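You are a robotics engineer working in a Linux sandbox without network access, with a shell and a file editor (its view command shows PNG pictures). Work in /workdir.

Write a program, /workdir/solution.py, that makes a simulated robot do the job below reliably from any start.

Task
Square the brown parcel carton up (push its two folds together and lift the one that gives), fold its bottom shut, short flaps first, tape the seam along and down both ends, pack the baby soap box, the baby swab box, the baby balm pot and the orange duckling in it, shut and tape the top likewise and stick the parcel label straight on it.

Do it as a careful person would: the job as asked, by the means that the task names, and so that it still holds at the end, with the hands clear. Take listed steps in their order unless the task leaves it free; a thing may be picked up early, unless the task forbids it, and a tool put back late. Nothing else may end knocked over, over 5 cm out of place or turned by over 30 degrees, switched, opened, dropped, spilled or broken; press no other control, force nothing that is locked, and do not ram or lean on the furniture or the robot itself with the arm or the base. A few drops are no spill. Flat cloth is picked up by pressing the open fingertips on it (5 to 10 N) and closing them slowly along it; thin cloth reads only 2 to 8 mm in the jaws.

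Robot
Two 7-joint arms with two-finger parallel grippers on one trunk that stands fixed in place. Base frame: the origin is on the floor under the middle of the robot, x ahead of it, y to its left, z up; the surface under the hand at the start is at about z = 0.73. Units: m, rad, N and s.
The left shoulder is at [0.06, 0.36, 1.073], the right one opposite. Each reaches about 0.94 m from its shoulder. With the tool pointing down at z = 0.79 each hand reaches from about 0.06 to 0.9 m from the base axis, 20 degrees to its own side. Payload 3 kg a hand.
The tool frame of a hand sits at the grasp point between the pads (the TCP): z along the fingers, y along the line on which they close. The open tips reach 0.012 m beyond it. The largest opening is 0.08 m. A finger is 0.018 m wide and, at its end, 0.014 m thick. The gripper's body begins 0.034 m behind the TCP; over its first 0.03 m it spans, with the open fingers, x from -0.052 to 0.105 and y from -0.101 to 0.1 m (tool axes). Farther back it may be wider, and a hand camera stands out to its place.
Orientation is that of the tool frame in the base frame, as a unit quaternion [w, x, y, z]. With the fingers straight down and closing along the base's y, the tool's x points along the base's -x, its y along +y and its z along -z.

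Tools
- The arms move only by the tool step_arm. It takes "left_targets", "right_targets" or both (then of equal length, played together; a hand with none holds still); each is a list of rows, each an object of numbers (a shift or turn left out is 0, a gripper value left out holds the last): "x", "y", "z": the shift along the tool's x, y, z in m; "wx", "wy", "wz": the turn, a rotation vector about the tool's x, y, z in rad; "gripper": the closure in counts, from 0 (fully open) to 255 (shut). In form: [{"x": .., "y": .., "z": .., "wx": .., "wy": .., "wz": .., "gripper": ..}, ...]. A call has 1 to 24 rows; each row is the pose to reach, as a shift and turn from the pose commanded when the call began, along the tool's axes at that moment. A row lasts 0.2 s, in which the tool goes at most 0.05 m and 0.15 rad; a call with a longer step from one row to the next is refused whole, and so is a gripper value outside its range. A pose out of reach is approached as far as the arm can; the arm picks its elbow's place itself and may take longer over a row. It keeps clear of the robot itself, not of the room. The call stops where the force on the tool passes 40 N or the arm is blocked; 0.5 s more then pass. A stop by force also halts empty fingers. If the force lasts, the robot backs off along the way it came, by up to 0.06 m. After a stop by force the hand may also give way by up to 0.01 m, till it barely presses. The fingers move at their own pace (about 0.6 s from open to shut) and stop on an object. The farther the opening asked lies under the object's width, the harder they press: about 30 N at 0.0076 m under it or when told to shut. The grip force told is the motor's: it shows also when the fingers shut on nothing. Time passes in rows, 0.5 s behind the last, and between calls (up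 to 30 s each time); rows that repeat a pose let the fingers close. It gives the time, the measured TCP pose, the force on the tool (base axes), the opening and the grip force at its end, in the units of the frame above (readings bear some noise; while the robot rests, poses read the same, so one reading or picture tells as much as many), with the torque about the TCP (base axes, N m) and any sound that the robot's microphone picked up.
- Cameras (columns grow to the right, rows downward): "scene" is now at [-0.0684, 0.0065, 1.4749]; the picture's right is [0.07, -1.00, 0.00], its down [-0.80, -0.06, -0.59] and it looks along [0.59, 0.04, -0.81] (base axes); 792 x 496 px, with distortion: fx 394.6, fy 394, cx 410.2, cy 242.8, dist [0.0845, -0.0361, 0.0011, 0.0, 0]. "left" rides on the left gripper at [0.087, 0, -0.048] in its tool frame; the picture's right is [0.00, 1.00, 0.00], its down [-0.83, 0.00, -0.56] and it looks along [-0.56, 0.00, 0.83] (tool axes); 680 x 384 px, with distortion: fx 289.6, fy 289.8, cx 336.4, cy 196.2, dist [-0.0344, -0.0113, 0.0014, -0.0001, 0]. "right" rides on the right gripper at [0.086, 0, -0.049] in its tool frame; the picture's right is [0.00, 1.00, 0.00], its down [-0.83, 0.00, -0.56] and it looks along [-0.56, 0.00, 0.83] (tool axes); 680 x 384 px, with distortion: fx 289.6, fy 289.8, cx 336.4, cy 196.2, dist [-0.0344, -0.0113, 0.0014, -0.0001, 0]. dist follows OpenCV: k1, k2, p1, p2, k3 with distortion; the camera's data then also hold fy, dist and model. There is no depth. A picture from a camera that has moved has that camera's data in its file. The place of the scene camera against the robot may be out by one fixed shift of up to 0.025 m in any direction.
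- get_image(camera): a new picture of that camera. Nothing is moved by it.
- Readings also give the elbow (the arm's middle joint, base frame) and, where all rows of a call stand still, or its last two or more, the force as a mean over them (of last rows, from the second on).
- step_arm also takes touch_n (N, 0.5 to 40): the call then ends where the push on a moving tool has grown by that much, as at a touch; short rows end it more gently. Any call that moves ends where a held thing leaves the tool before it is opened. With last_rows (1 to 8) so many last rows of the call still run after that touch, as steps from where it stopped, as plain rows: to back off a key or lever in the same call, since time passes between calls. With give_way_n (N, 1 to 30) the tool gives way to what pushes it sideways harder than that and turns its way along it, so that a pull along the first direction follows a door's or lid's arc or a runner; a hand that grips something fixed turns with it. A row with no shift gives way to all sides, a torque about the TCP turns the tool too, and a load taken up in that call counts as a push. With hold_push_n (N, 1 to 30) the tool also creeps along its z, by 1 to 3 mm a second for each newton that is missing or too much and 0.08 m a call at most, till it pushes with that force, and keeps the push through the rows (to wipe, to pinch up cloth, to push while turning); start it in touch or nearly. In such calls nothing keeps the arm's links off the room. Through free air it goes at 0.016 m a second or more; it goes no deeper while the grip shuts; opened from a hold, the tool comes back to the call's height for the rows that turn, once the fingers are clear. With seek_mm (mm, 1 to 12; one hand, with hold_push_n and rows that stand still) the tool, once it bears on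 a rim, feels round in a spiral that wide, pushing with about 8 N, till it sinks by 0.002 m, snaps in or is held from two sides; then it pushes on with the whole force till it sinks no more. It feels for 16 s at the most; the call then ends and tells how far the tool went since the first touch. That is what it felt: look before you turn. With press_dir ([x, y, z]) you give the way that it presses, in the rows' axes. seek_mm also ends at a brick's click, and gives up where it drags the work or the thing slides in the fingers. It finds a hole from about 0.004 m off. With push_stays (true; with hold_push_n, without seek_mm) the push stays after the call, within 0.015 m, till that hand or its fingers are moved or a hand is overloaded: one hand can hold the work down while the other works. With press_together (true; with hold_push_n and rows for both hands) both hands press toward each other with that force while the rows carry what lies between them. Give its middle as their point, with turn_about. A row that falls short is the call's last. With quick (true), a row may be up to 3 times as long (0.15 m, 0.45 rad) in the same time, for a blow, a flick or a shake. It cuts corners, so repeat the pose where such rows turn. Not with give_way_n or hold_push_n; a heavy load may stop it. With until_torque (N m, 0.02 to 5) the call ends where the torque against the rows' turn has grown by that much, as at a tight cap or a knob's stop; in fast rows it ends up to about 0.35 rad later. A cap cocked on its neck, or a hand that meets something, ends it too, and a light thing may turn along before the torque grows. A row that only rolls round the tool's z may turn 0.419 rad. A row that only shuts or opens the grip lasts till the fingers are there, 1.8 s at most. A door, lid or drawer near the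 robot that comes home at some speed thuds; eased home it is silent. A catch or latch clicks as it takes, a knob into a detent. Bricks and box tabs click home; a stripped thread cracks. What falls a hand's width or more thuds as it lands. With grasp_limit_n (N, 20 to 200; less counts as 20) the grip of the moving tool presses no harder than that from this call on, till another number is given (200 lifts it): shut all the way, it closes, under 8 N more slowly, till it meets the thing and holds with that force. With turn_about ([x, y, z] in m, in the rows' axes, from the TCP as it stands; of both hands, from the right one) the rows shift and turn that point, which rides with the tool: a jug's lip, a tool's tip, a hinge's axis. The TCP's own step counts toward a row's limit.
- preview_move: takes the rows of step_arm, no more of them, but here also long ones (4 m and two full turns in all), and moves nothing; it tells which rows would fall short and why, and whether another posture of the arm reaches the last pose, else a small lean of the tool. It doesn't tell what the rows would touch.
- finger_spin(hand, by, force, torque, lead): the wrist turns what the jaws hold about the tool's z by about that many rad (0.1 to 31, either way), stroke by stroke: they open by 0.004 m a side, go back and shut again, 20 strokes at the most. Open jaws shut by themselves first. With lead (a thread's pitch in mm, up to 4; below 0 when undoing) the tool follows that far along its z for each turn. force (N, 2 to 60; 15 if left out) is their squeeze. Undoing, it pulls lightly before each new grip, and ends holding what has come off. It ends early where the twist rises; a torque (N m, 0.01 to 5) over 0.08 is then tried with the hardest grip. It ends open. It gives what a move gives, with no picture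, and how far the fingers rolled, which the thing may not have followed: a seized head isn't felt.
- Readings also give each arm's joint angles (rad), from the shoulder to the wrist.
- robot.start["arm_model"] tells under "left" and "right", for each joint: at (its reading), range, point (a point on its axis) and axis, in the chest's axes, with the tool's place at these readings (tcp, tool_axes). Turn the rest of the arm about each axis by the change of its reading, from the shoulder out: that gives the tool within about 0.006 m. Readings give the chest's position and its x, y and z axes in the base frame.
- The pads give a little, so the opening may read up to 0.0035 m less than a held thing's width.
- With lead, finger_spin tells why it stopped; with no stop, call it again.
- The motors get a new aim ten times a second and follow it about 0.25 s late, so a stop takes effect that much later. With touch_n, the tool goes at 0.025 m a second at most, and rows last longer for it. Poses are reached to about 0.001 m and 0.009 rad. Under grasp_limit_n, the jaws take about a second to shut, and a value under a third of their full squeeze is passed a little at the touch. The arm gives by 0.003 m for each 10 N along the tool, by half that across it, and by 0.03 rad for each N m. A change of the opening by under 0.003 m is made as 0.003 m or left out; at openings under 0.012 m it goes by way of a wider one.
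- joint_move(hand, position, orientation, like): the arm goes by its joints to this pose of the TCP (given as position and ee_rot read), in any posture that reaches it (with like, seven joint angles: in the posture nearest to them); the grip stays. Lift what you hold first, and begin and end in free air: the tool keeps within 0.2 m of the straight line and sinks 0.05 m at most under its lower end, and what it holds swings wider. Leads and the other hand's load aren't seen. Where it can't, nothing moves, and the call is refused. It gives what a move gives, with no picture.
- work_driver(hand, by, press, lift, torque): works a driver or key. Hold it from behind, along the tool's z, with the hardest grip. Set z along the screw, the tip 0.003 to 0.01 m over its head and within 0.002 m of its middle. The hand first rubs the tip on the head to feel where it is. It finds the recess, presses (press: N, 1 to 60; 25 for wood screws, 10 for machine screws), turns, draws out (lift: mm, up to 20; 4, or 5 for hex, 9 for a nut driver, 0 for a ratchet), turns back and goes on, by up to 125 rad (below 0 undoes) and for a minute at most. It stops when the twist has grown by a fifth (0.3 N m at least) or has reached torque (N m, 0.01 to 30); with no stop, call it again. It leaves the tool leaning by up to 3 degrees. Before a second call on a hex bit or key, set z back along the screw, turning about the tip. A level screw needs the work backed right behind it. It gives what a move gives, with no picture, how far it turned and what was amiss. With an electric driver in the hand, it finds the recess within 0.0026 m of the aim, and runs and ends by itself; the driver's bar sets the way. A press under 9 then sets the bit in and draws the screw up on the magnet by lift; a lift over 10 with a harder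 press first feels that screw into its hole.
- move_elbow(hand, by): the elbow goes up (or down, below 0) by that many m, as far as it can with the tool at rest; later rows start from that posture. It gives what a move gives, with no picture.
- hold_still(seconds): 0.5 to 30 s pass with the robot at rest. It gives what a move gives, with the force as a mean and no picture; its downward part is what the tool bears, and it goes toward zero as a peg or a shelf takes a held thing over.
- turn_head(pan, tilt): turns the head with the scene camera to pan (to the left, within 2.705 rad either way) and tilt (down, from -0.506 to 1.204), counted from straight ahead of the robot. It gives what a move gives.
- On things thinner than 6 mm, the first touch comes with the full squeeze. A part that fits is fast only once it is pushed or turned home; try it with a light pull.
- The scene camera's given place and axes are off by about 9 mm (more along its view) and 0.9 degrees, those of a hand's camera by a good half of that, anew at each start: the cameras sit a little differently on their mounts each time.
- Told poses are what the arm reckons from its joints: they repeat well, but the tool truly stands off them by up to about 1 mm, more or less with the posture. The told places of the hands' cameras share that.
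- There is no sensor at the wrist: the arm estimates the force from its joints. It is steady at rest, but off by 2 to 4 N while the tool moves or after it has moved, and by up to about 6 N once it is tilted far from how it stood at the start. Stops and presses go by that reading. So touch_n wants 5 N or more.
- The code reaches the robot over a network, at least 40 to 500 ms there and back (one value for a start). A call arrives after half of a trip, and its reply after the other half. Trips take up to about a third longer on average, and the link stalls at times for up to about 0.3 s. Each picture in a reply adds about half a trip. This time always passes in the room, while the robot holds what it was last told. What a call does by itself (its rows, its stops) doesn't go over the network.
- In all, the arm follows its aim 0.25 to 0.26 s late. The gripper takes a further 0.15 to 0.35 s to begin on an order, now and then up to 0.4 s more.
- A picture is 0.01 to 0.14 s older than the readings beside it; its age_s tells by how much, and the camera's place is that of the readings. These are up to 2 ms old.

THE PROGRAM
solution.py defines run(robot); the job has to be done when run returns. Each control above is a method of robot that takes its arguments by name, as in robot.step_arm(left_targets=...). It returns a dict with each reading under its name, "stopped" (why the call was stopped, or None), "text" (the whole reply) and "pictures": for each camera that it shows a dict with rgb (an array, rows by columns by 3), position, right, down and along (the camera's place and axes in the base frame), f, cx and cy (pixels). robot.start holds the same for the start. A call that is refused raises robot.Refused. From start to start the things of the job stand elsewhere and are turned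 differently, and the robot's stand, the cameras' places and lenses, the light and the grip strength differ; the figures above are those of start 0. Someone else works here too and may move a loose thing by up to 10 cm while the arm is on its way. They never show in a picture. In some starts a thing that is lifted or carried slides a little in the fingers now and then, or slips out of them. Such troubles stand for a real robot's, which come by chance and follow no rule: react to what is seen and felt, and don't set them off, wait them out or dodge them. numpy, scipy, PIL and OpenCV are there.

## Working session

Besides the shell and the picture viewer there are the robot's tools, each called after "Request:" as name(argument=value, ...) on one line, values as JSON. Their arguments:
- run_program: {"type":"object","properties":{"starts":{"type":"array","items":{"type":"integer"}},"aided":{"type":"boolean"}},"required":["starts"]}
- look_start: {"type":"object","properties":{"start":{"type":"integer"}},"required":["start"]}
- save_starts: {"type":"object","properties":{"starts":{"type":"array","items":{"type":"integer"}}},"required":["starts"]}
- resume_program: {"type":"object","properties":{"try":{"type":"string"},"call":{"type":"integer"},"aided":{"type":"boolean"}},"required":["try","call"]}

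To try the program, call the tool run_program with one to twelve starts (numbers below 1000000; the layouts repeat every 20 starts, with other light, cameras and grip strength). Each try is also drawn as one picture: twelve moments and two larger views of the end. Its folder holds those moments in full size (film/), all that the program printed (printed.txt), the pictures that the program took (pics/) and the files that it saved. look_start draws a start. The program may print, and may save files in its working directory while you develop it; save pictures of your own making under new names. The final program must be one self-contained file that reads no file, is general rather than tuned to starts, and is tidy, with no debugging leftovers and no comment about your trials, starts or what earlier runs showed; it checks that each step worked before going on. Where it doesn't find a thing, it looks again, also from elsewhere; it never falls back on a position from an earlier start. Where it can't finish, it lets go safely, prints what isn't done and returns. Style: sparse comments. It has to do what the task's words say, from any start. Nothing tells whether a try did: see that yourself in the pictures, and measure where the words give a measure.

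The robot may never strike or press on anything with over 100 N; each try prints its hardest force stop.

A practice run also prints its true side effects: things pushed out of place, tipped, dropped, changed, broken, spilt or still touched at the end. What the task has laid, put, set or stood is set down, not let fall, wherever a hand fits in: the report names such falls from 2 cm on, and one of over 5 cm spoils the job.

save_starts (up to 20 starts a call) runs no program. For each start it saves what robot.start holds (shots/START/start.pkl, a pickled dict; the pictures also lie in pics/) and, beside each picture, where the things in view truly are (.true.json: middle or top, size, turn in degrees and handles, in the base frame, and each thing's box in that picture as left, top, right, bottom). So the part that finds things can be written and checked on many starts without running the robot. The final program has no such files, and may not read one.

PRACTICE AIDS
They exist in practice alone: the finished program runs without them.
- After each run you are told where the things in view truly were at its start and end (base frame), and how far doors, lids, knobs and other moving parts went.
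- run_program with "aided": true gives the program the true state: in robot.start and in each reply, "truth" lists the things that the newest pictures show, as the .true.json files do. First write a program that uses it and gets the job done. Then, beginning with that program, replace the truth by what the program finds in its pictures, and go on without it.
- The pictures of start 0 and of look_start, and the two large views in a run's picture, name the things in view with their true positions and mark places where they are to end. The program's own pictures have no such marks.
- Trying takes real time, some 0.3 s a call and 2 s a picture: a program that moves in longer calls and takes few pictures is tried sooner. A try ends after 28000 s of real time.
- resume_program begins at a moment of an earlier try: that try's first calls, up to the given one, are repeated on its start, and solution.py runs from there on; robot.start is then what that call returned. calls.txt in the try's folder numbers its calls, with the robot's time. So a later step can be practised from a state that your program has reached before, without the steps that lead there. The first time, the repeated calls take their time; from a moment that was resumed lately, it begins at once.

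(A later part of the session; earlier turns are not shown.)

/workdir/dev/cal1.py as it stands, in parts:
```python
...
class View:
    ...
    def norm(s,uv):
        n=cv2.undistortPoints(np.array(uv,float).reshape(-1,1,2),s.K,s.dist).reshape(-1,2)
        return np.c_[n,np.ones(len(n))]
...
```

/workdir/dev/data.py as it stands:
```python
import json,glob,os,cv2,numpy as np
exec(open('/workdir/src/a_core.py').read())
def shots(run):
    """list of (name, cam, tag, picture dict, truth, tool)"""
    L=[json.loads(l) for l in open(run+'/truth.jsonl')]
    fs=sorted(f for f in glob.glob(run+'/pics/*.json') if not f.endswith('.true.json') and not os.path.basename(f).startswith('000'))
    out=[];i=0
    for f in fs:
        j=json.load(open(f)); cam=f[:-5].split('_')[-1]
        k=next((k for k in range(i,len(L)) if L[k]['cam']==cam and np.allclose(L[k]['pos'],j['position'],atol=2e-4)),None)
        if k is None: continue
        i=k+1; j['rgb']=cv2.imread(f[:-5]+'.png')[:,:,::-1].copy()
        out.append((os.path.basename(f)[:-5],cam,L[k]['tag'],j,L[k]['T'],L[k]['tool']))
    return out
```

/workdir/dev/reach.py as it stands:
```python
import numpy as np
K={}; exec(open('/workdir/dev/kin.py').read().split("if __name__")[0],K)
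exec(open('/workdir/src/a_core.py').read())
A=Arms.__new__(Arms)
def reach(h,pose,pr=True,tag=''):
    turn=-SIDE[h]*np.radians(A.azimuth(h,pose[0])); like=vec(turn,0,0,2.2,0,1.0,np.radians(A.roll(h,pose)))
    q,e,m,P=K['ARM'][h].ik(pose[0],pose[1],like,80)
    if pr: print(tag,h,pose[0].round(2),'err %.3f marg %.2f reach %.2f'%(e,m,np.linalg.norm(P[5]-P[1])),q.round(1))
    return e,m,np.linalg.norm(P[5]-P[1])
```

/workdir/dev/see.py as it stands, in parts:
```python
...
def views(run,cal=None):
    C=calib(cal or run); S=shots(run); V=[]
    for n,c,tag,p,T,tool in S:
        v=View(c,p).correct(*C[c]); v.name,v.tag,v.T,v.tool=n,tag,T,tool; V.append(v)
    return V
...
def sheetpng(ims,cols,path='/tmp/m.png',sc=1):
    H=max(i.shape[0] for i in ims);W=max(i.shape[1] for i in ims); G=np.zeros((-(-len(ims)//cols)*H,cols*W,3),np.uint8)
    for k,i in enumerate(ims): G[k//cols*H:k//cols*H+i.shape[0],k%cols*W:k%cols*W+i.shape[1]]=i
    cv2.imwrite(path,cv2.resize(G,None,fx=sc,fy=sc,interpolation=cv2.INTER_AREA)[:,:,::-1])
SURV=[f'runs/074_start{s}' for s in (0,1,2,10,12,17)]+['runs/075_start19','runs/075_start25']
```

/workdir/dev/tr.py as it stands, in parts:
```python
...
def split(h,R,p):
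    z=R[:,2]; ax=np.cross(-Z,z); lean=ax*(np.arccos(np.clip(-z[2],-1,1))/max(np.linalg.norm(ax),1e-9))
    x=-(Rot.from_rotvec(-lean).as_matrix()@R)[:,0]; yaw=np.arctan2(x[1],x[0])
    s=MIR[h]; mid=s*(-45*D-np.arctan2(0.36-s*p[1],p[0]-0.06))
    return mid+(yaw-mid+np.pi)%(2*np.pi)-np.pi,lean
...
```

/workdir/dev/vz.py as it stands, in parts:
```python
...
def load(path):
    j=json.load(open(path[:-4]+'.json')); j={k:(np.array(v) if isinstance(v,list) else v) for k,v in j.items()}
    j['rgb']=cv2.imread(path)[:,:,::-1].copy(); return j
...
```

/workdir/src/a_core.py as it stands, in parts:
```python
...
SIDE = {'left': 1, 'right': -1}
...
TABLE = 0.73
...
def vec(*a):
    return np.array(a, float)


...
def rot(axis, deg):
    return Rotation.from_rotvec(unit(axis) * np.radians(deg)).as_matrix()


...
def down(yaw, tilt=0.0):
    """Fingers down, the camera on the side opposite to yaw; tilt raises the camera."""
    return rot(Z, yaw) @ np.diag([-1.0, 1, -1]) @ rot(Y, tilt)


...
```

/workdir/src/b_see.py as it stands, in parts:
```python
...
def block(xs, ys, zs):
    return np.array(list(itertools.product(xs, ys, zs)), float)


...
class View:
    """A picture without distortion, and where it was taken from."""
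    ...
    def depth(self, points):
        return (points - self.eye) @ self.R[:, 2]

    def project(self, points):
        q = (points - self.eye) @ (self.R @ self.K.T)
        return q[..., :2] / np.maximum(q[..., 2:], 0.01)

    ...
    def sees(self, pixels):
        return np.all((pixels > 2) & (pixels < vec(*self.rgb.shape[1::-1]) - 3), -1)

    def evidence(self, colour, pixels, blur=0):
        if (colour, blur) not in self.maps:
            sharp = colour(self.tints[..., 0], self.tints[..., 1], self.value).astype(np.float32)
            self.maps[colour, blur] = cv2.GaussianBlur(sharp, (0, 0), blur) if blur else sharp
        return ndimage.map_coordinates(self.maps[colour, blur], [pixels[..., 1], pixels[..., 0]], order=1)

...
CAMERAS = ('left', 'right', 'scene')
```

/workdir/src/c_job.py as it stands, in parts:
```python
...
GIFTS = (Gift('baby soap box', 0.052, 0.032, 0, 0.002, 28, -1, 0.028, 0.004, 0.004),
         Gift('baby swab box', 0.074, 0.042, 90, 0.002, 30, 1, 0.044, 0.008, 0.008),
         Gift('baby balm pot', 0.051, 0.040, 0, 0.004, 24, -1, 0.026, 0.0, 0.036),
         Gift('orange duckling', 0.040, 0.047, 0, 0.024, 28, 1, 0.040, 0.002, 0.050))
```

View /tmp/m.png

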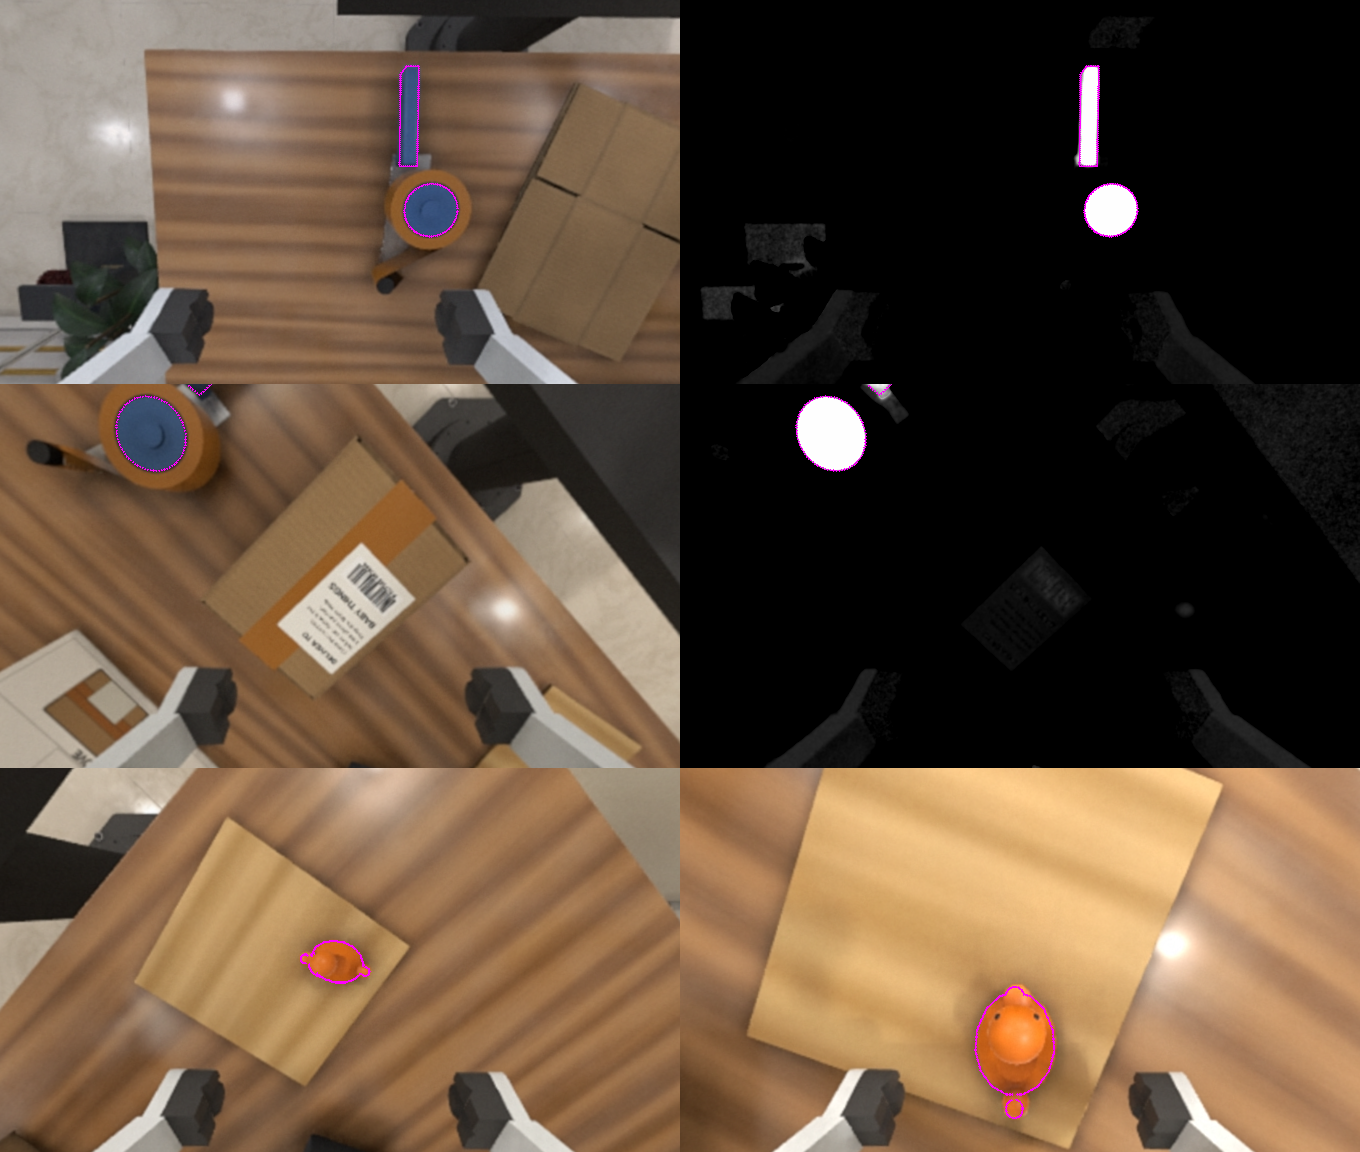

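```bash
cd /workdir; cat dev/coll.py | head -n 30; ls dev; ls runs/07[0-2]_start19/film | head -n 45 | tr '\n' ' '
```

```text
import numpy as np
def parts(arm,q):
    t,R,A,P=arm.fk(np.array(q)); z=R[:,2]
    L=lambda a,b:np.linspace(a,b,9)
    return dict(upper=L(P[1],P[3]),fore=L(P[3],P[5]),w6=L(P[5],t-0.21*z),flange=L(t-0.25*z,t-0.1*z),hand=L(t-0.065*z-0.08*R[:,1],t-0.065*z+0.08*R[:,1]),cam=L(t-0.06*z,t-0.06*z+0.085*R[:,0]))
RAD=dict(upper=0.065,fore=0.065,w6=0.055,flange=0.05,hand=0.03,cam=0.02)
def gaps(ARM,ql,qr):
    a,b=parts(ARM['left'],ql),parts(ARM['right'],qr)
    return sorted((round(float(np.linalg.norm(a[i][:,None]-b[j],axis=2).min()-RAD[i]-RAD[j]),3),i,j) for i in a for j in b)
if __name__=='__main__':
    K={}; exec(open('/workdir/dev/kin.py').read().split("if __name__")[0],K)
    print(gaps(K['ARM'],[1.047,0.131,0.208,2.154,-0.171,0.836,1.367],[0.311,0.499,-0.005,1.873,0.003,0.77,0.3])[:3])
    print(gaps(K['ARM'],[1.197, 0.52, -0.204, 1.721, 0.126, 0.913, 1.534],[-0.038, 0.122, 0.119, 2.04, 1.068, 1.705, 0.557])[:3])
    print(gaps(K['ARM'],[-0.194, -0.286, 0.948, 2.335, 0.325, 0.958, 0.974],[0.106, -0.065, 0.347, 1.998, -0.084, 1.557, -0.332])[:3])
    t,R,A,P=K['ARM']['left'].fk(K['ARM']['left'].at); print(t,P)
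base0.py
base1.py
cal1.py
cal2.py
ch1.py
cl.py
col1.py
coll.py
crop.sh
data.py
dry.py
e1.py
e10.py
e11.py
e12.py
e13.py
e14.py
e15.py
e16.py
e17.py
e18.py
e19.py
e2.py
e20.py
e21.py
e22.py
e23.py
e24.py
e25.py
e26.py
e27.py
e28.py
e29.py
e3.py
e30.py
e31.py
e32.py
e33.py
e34.py
e35.py
e36.py
e4.py
e5.py
e6.py
e7.py
e8.py
e9.py
fl.py
gun.py
handm.py
kin.py
lay.py
m.sh
mont.py
reach.py
scan.py
see.py
spots.py
sq.py
t1.py
t2.py
t3.py
t4.py
t5.py
tr.py
vz.py
x1.py
x2.py
x3.py
runs/070_start19/film: 00_282s.png 01_311s.png 02_329s.png 03_369s.png 04_412s.png 05_438s.png 06_439s.png 07_487s.png 08_529s.png 09_584s.png 10_600s.png 11_632s.png  runs/071_start19/film: 00_282s.png 01_316s.png 02_336s.png 03_379s.png 04_422s.png 05_446s.png 06_496s.png 07_524s.png 08_579s.png 09_626s.png 10_661s.png 11_691s.png  runs/072_start19/film: 00_545s.png 01_574s.png 02_605s.png 03_638s.png 04_671s.png 05_707s.png 06_707s.png 07_726s.png 08_766s.png 09_775s.png 10_780s.png 11_780s.png 
```

```bash
cd /workdir; cat dev/handm.py | head -n 40; cat > dev/t6.py <<'E'
exec(open('/workdir/dev/see.py').read())
# draw the assumed hand shape on scene pictures
def handparts(p,R,op=0.08):
    P=[block((-.02,.02),(-.101,.101),(-.034,-.1)),block((-.052,-.02),(-.025,.025),(-.034,-.1)),block((0.02,.105),(-.025,.025),(-.055,-.075))]
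    P+=[block((-.009,.009),(s*op/2,s*(op/2+.014)),(.012,-.034)) for s in (1,-1)]
    return [p+q@R.T for q in P]
ims=[]
V=views('runs/075_start19')+views('runs/073_start19','runs/075_start19')[:2]
for v in V:
    if v.camera!='scene': continue
    for h in SIDE:
        w,x,y,z=v.tool[h][1]; p,R=vec(*v.tool[h][0]),Rotation.from_quat([x,y,z,w]).as_matrix(); c=v.project(p-0.04*R[:,2])
        if v.sees(c):
            im=cv2.resize(v.rgb,None,fx=4,fy=4,interpolation=cv2.INTER_CUBIC)
            for q in handparts(p,R): cv2.polylines(im,[cv2.convexHull(np.int32(v.project(q)*4+1.5))],True,(255,0,255),1)
            a,b=np.int32(np.maximum(c*4-330,0)); ims.append(im[b:b+660,a:a+660])
sheetpng(ims[:1]+ims[-2:],3)
E
python3 dev/t6.py
```

```text
import numpy as np, itertools
exec(open('/workdir/dev/base1.py').read().split('class Bot')[0])
def seg(a,b,n=8): return [np.array(a)+(np.array(b)-np.array(a))*t for t in np.linspace(0,1,n)]
def hand(open_=0.032):
    P=[]
    prof=[(0.0,0.034),(0.093,0.034),(0.099,0.042),(0.101,0.055),(0.098,0.08),(0.093,0.103),(0.09,0.15),(0.044,0.16)]
    for sy in (1,-1):
        for sx in (1,-1):
            for a,b in zip(prof,prof[1:]):
                P+=seg((sx*0.018,sy*a[0],a[1]),(sx*0.018,sy*b[0],b[1]),4)
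        P+=seg((-0.052,sy*0.016,0.048),(-0.052,sy*0.016,0.085),5)
        cam=[(0.03,0.1),(0.068,0.068),(0.095,0.055),(0.105,0.072),(0.085,0.087)]
        for a,b in zip(cam,cam[1:]): P+=seg((a[0],sy*0.013,a[1]),(b[0],sy*0.013,b[1]),4)
        for sx in (1,-1): P+=seg((sx*0.009,sy*(open_+0.014),-0.012),(sx*0.01,sy*(open_+0.026),0.034),3)
    for t in np.arange(12)*np.pi/6: P+=seg((0.044*np.cos(t),0.044*np.sin(t),0.115),(0.044*np.cos(t),0.044*np.sin(t),0.25),10)
    P=np.array(P); P[:,2]*=-1; return P
H=hand()
def ori(psi,al,ph): return rot(Z,psi*D)@down(90*D)@rot(X,ph*D)@rot(Y,al*D)
def room(R,z,thl=0,ths=0):
    W=H@R.T; h=W[:,2]+z; m=h<0.919; W=W[m]; h=h[m]
    lu=0.105+np.maximum(h-0.84,0)*np.tan(ths*D); lv=0.0745+np.maximum(h-0.8435,0)*np.tan(thl*D)
    body=H[m][:,2]<-0.0335
    return (-lu-W[:,0]).max(),(lu-W[:,0]).min(),(-lv-W[:,1]).max(),(lv-W[:,1]).min(),h[body&(np.abs(H[m][:,1])>0.06)].min()
if __name__=='__main__':
    import cv2
    print(ori(0,10,0).round(2))
    ims=[]
    for z in (0.785,0.8):
      row=[]
      for thl,ths in ((0,0),(10,0),(20,0),(20,20),(35,0)):
        im=np.full((150*2,210*2,3),255,np.uint8); best={}
        for psi in range(-60,61,5):
          for al in range(-10,41,5):
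            for ph in range(-45,46,5):
                a,b,c,d,lo=room(ori(psi,al,ph),z,thl,ths)
                if a<b and c<d:
                    col=(0,int(200-abs(ph)*4),int(abs(ph)*5))
                    cv2.rectangle(im,(int(210+a*2000),int(150-c*2000)),(int(210+b*2000),int(150-d*2000)),col,1)
        cv2.rectangle(im,(0,0),(419,299),(0,0,0)); cv2.line(im,(210,0),(210,300),(200,200,200)); cv2.line(im,(0,150),(420,150),(200,200,200))
        cv2.putText(im,f'{z} {thl} {ths}',(5,20),0,0.6,(0,0,0)); row.append(im)
```

View /tmp/m.png

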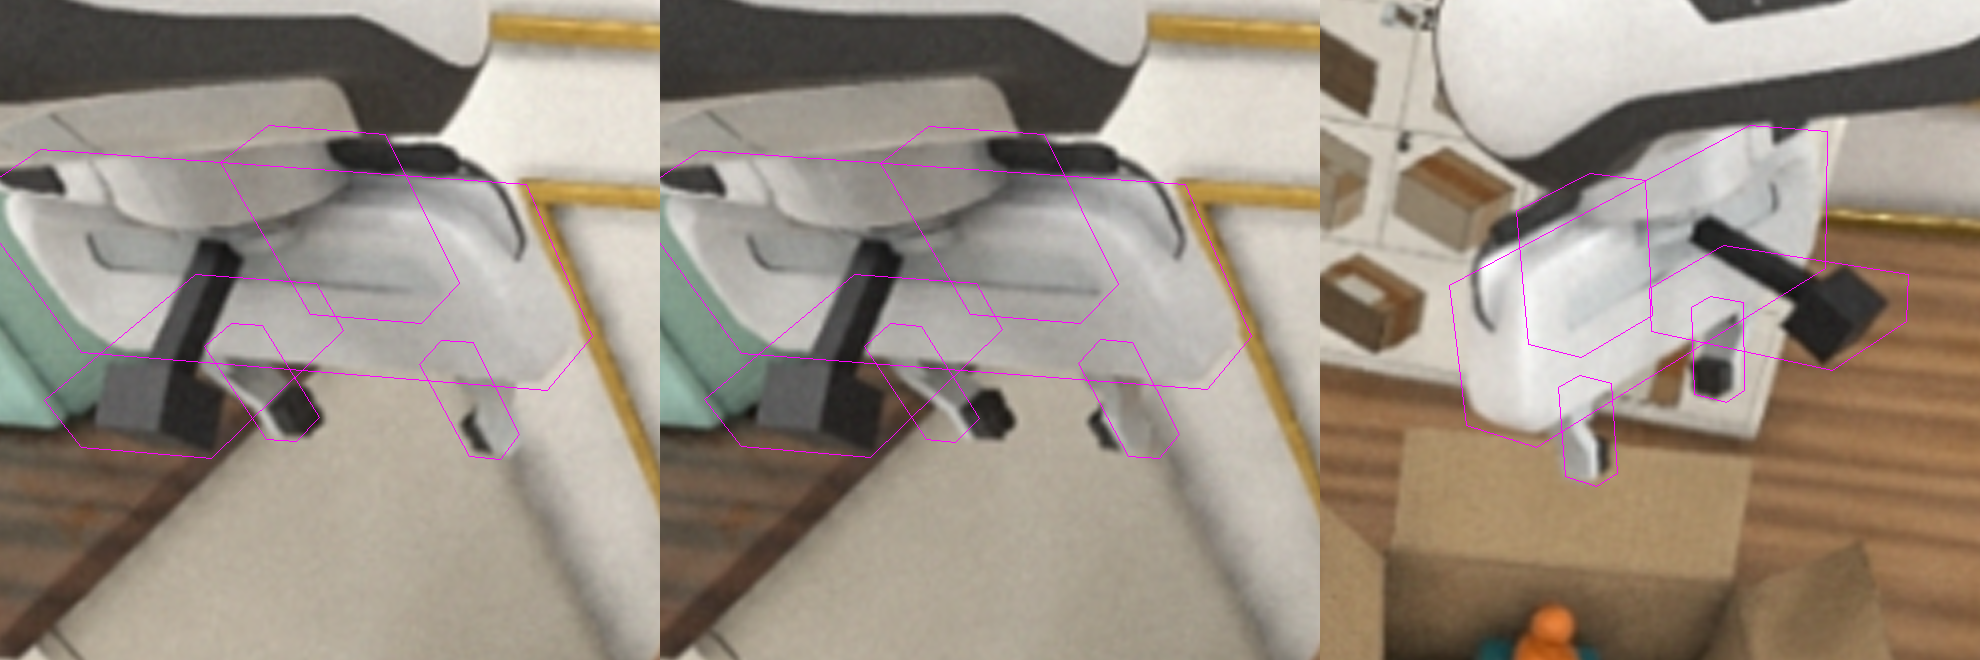

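```bash
cd /workdir; cat > dev/lay20.py <<'E'
import json,glob,re
def layout(s):
    T={}
    for f in glob.glob(f'/workdir/shots/{s}/pics/*.true.json'):
        j=json.load(open(f))
        for t in (j if isinstance(j,list) else j.get('things',j)): T[t['name']]=t
    return T
E
cat > dev/t7.py <<'E'
HM={}; exec(open('/workdir/dev/handm.py').read().split('def ori')[0],HM)
exec(open('/workdir/dev/reach.py').read()); exec(open('/workdir/dev/lay20.py').read()); exec('class Gift'+open('/workdir/src/c_job.py').read().split('class Gift')[1])
REL={'baby soap box':(-0.043,-0.056,84),'baby swab box':(0.046,0.051,94),'baby balm pot':(0.045,-0.056,0),'orange duckling':(-0.043,0.052,-70)}
for s in range(20):
    T=layout(s); k=next((k for k in REL if k in T),None)
    if k is None: print(s,'none'); continue
    by=T[k]['yaw']-REL[k][2]; bc=vec(*T[k]['centre'])-rot(Z,by)@vec(*REL[k][:2],0)
    G={n:(bc+rot(Z,by)@vec(a,b,0),by+c) for n,(a,b,c) in REL.items()}
    l=T['parcel label']; lc=vec(*l['centre']); h=l['yaw']+90
    OB={'feeder':(lc+0.026*rot(Z,h)@X,h,.06,.059,.805),'label':(lc,h,.057,.038,.806)}
    for n,(a,b,t) in zip(REL,((.04,.026,.77),(.037,.024,.78),(.023,.023,.778),(.028,.02,.785))): OB[n[5:9]]=(*G[n],a,b,t)
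    sy=max(-0.315,min(-0.16,bc[1]-0.27)); OB['flap']=(vec(max(.46,bc[0]-0.03),sy,0),0,.105,.16,.895)
    o='%2d'%s
    for g in GIFTS:
        OB.pop(g.name[5:9]); p,y=G[g.name]; o+=' | '+g.name[5:9]
        R_=[]
        for t in (range(0,360,30) if 'pot' in g.name else (0,180)):
            yaw=y+g.turn+t; R=down(yaw,g.tilt); P=vec(p[0],p[1],0.738+g.height-g.depth)-g.inset*down(yaw)[:,0]
            W=P+HM['hand'](min(0.04,g.width/2+0.007))@R.T
            d=min((np.maximum((abs((W-c)@rot(Z,a))[:,:2]-(u,v)).max(1),W[:,2]-top).min(),n) for n,(c,a,u,v,top) in OB.items())
            e,m,r=reach('left',(P,R),False); R_.append((round(d[0]*1e3) if e<0.002 and m>0.1 else -99,d[1][:4]))
        o+=' '+' '.join('%3d%s'%a for a in sorted(R_)[::-1][:2])
    print(o)
E
python3 dev/t7.py
```

```text
 0 | soap   1e du  -2labe | swab   9e du -99balm | balm  78e du  69e du | e du  53flap  42labe
 1 | soap   1e du -99balm | swab -13flap -66flap | balm  39flap  30e du | e du  16flap -13flap
 2 | soap  12balm   1e du | swab  24balm   9e du | balm  36e du  33e du | e du 105feed  93labe
 3 | soap  12balm   1e du | swab  20labe -99e du | balm  62labe  48labe | e du  97labe  96labe
 4 | soap  12balm  -1labe | swab  24balm   9e du | balm  78e du  69e du | e du   3labe  -3labe
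 5 | soap   1e du -99balm | swab   9e du   7flap | balm  78e du  64e du | e du  -1labe -99labe
 6 | soap  12balm   1e du | swab  24balm   9e du | balm  69e du  45e du | e du  48labe  14feed
 7 | soap  12balm   1e du | swab  24balm   9e du | balm  36e du  29e du | e du 123labe  98flap
 8 | soap -12flap -42flap | swab  24balm   9e du | balm  54flap  46labe | e du  12flap  10flap
 9 | soap   1e du -99balm | swab  -2feed  -3labe | balm  69e du  66flap | e du  46labe   2labe
10 | soap  12balm   1e du | swab -36flap -70flap | balm  69e du  63flap | e du  -4labe -32flap
11 | soap   1e du -99balm | swab   9e du -10flap | balm  65flap  49flap | e du  -2labe -99labe
12 | soap  12balm   1e du | swab  24balm   9e du | balm  69e du  45e du | e du  55labe -99labe
13 | soap  12balm   1e du | swab   9e du -99balm | balm  78e du  69e du | e du  23labe  -6labe
14 | soap  12balm   1e du | swab  24balm   9e du | balm  36e du  29e du | e du  91labe -99labe
15 | soap   2flap   1e du | swab   9e du -23flap | balm -19flap -20flap | e du  47flap  41labe
16 | soap  12balm   1e du | swab  24balm   9e du | balm  69e du  45e du | e du  49labe  26labe
17 | soap   1e du -99balm | swab  24balm   9e du | balm  78e du  69e du | e du  73labe  47labe
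18 | soap  12balm   1e du | swab  24balm   9e du | balm  36e du  33e du | e du  22flap -13flap
19 | soap   1e du -99balm | swab  24balm   9e du | balm  78e du  69e du | e du 106feed  98feed
```

```bash
cd /workdir; cat > dev/t8.py <<'E'
exec(open('/workdir/dev/see.py').read()); exec(open('/workdir/dev/lay20.py').read())
import pickle
# table edge and poster from the scene picture of each start
o={}
for s in range(20):
    S=pickle.load(open(f'shots/{s}/start.pkl','rb')); V=[View(c,S['pictures'][c]) for c in CAMERAS]
    xs=np.arange(0.1,0.6,0.002); P=block(xs,np.arange(-0.45,0.3,0.01),(TABLE,)).reshape(len(xs),-1,3); e=V[2].evidence(wood,V[2].project(P)).mean(1)
    st=np.convolve(e,np.r_[np.ones(10),-np.ones(10)],'same'); st[:10]=st[-10:]=0; o[s]=round(xs[st.argmax()],3)
print(o)
E
python3 dev/t8.py; python3 dev/dry.py "[(0.46,-0.22,25,0.447,9),(0.46,-0.25,25,0.447,9),(0.42,-0.28,25,0.447,9),(0.49,-0.22,25,0.447,9),(0.49,-0.25,25,0.447,9)]" spread2 shorts2 longs2 open "baby soap box" "baby swab box" "baby balm pot" "orange duckling" | cut -c1-200
```

```text
{0: np.float64(0.22), 1: np.float64(0.222), 2: np.float64(0.376), 3: np.float64(0.222), 4: np.float64(0.308), 5: np.float64(0.208), 6: np.float64(0.31), 7: np.float64(0.276), 8: np.float64(0.174), 9: np.float64(0.218), 10: np.float64(0.348), 11: np.float64(0.162), 12: np.float64(0.264), 13: np.float64(0.212), 14: np.float64(0.29), 15: np.float64(0.332), 16: np.float64(0.272), 17: np.float64(0.306), 18: np.float64(0.234), 19: np.float64(0.276)}
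SPOT 25 0.447 9 0.460 -0.220Traceback (most recent call last):
  File "/workdir/dev/dry.py", line 68, in <module>
    for a in eval(sys.argv[1]): test(*a,sys.argv[2:])
                                ~~~~^^^^^^^^^^^^^^^^^
  File "/workdir/dev/dry.py", line 63, in test
    J.arms.rest(); R.worst={}; R.gap=(9,); f()
                                           ~^^
  File "<string>", line 299, in turn_open
  File "/workdir/dev/dry.py", line 42, in box
    def box(s): return s.b
                       ^^^
AttributeError: 'Eyes' object has no attribute 'b'
```

```bash
cd /workdir; python3 dev/dry.py "[(0.46,-0.22,25,0.447,9),(0.46,-0.25,25,0.447,9),(0.40,-0.28,25,0.447,9),(0.49,-0.22,25,0.447,9),(0.49,-0.25,25,0.447,9)]" spread spread2 shorts2 longs2 open "baby soap box" "baby swab box" "baby balm pot" "orange duckling" | cut -c1-170
```

```text
SPOT 25 0.447 9 0.460 -0.220
   longs2 GAP (0.017, 'cam', 'hand', [0.43, -0.12, 0.88], [0.46, -0.22, 0.86])
SPOT 25 0.447 9 0.460 -0.250
   baby soap box left [('d', ((0.706), [0.44, -0.25, 1.0]))]
   longs2 GAP (0.017, 'cam', 'hand', [0.43, -0.15, 0.88], [0.46, -0.25, 0.86])
SPOT 25 0.447 9 0.400 -0.280
   open right [('m', ((0.13), [-0.1, -0.3, 0.0, 2.9, 0.0, 0.5, -0.1]))]
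   longs2 GAP (0.017, 'cam', 'hand', [0.37, -0.18, 0.88], [0.4, -0.28, 0.86])
   longs2 right [('m', ((0.04), [0.2, -0.4, 0.1, 3.0, 0.0, 0.6, 0.2]))]
SPOT 25 0.447 9 0.490 -0.220
   baby soap box left [('d', ((0.703), [0.47, -0.22, 1.0]))]
   longs2 GAP (0.017, 'cam', 'hand', [0.46, -0.12, 0.88], [0.49, -0.22, 0.86])
SPOT 25 0.447 9 0.490 -0.250
   baby soap box left [('e', ((0.006), [0.47, -0.25, 1.0])), ('d', ((0.719), [0.47, -0.25, 0.97]))]
   baby balm pot left [('d', ((0.715), [0.47, -0.25, 1.0]))]
   longs2 GAP (0.017, 'cam', 'hand', [0.46, -0.15, 0.88], [0.49, -0.25, 0.86])
```

```bash
cd /workdir; cat > dev/t7.py <<'E'
HM={}; exec(open('/workdir/dev/handm.py').read().split('def ori')[0],HM)
exec(open('/workdir/dev/reach.py').read()); exec(open('/workdir/dev/lay20.py').read()); exec('class Gift'+open('/workdir/src/c_job.py').read().split('class Gift')[1])
EDGE=[.22,.222,.385,.222,.308,.208,.31,.276,.28,.218,.375,.235,.264,.212,.31,.332,.272,.306,.234,.276]
REL={'baby soap box':(-0.043,-0.056,84),'baby swab box':(0.046,0.051,94),'baby balm pot':(0.045,-0.056,0),'orange duckling':(-0.043,0.052,-70)}
def gap(W,c,a,u,v,top):
    q=np.c_[abs((W-c)@rot(Z,a))[:,:2]-(u,v),W[:,2]-top]; return (np.linalg.norm(np.maximum(q,0),axis=1)+np.minimum(q.max(1),0)).min()
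for s in range(20):
    T=layout(s); k=next((k for k in REL if k in T),None)
    by=T[k]['yaw']-REL[k][2]; bc=vec(*T[k]['centre'])-rot(Z,by)@vec(*REL[k][:2],0)
    G={n:(bc+rot(Z,by)@vec(a,b,0),by+c) for n,(a,b,c) in REL.items()}
    l=T['parcel label']; lc=vec(*l['centre']); h=l['yaw']+90
    OB={'feeder':(lc+0.026*rot(Z,h)@X,h,.059,.06,.805),'label':(lc,h,.057,.038,.806)}
    for n,(a,b,t) in zip(REL,((.04,.026,.77),(.037,.024,.78),(.023,.023,.778),(.026,.018,.785))): OB[n[5:9]]=(*G[n],a,b,t)
    C=[]
    for g in GIFTS:
        OB.pop(g.name[5:9]); p,y=G[g.name]; c=[]
        for t in (range(0,360,30) if 'pot' in g.name else [a+b for a in (0,180) for b in ((0,-30,30) if 'duck' in g.name else (0,-10,10) if 'soap' in g.name else (0,))]):
            yaw=y+g.turn+t; R=down(yaw,g.tilt); P=vec(p[0],p[1],0.738+g.height-g.depth)-g.inset*down(yaw)[:,0]
            W=P+HM['hand'](min(0.04,g.width/2+0.007))@R.T; e,m,r=reach('left',(P,R),False)
            if e<0.002 and m>0.1: c.append((W,min((gap(W,*o),n) for n,o in OB.items())))
        C.append(c)
    best=[]
    for x in np.arange(max(0.41,EDGE[s]+0.10),0.53,0.01):
        for y in np.arange(-0.16,-0.3,-0.01):
            if np.hypot(x-.06,y-.36)>0.725 or np.hypot(x-.06,y+.36)<0.39: continue
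            d=[max(min(o,(min(gap(W,vec(x,y,0),0,.075,.16,.895),gap(W,vec(x,y,0),0,.126,.105,.90)),'flap')) for W,o in c) for c in C]
            best.append((sum(min(a[0],0.015) for a in d)-0.01*np.hypot(x-.46,y+.16),x,y,d))
    _,x,y,d=max(best); print('%2d spot %.3f %.3f'%(s,x,y),' | '.join('%3d %s'%(a*1e3,n[:4]) for a,n in d))
E
python3 dev/t7.py
```

```text
 0 spot 0.460 -0.160  10 e du |   8 e du |  89 e du |  84 feed
 1 spot 0.450 -0.250  10 e du |   7 flap |  76 flap |  37 flap
 2 spot 0.485 -0.160  14 balm |  26 balm |  48 e du | 162 feed
 3 spot 0.460 -0.160  14 balm |  26 balm |  71 labe | 158 labe
 4 spot 0.460 -0.160  14 labe |  26 balm |  89 e du |  36 labe
 5 spot 0.460 -0.170  10 e du |  16 flap |  89 e du |  52 labe
 6 spot 0.460 -0.160  14 balm |  26 balm |  77 e du |  71 feed
 7 spot 0.460 -0.160  14 balm |  26 balm |  37 flap | 139 labe
 8 spot 0.460 -0.230  14 balm |  26 balm |  69 labe |  97 flap
 9 spot 0.460 -0.160  10 balm |  -1 feed |  81 flap |  45 labe
10 spot 0.475 -0.210  14 balm |   8 e du |  89 flap |  21 flap
11 spot 0.460 -0.200  10 e du |  23 flap |  89 e du |  50 labe
12 spot 0.460 -0.160  14 balm |  26 balm |  77 e du |  95 labe
13 spot 0.460 -0.160  14 balm |   8 e du |  89 e du |  32 labe
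14 spot 0.460 -0.160  14 balm |  26 balm |  45 e du | 176 flap
15 spot 0.442 -0.200  14 balm |  21 flap |  15 flap |  94 flap
16 spot 0.460 -0.160  14 balm |  26 balm |  77 e du |  68 labe
17 spot 0.460 -0.160  10 balm |  26 balm |  85 e du | 102 labe
18 spot 0.460 -0.160  14 balm |  26 balm |  48 e du |  48 flap
19 spot 0.460 -0.160  10 balm |  26 balm |  89 e du | 128 feed
```

```bash
cd /workdir; cat > dev/t9.py <<'E'
exec(open('/workdir/dev/see.py').read())
ims=[]
for run in SURV:
    V=views(run)[1:13]; xs=np.arange(1.1,0.1,-0.004); ys=np.arange(0.75,-1.1,-0.004); P=block(xs,ys,(TABLE,)).reshape(len(xs),len(ys),3); acc=[]
    for v in V:
        m=v.project(P).astype(np.float32); im=cv2.remap(v.rgb,m[...,0],m[...,1],cv2.INTER_LINEAR).astype(np.float32); im[~(v.sees(m)&(m[...,1]<285)&(v.depth(P)>0.1))]=np.nan; acc.append(im)
    im=np.nan_to_num(np.nanmedian(acc,0)).astype(np.uint8)
    for y in np.arange(-1,0.8,0.2): cv2.line(im,(int((0.75-y)/0.004),0),(int((0.75-y)/0.004),250),(0,255,0) if abs(y)<.01 else (0,0,255),1)
    for x in (0.2,0.4,0.6,0.8,1.0): cv2.line(im,(0,int((1.1-x)/0.004)),(470,int((1.1-x)/0.004)),(0,0,255),1)
    cv2.putText(im,run[-2:],(5,20),0,0.7,(255,255,0),2); ims.append(im)
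sheetpng(ims,3,sc=1.2)
E
python3 dev/t9.py 2>/dev/null
```

```text
(no output)
```

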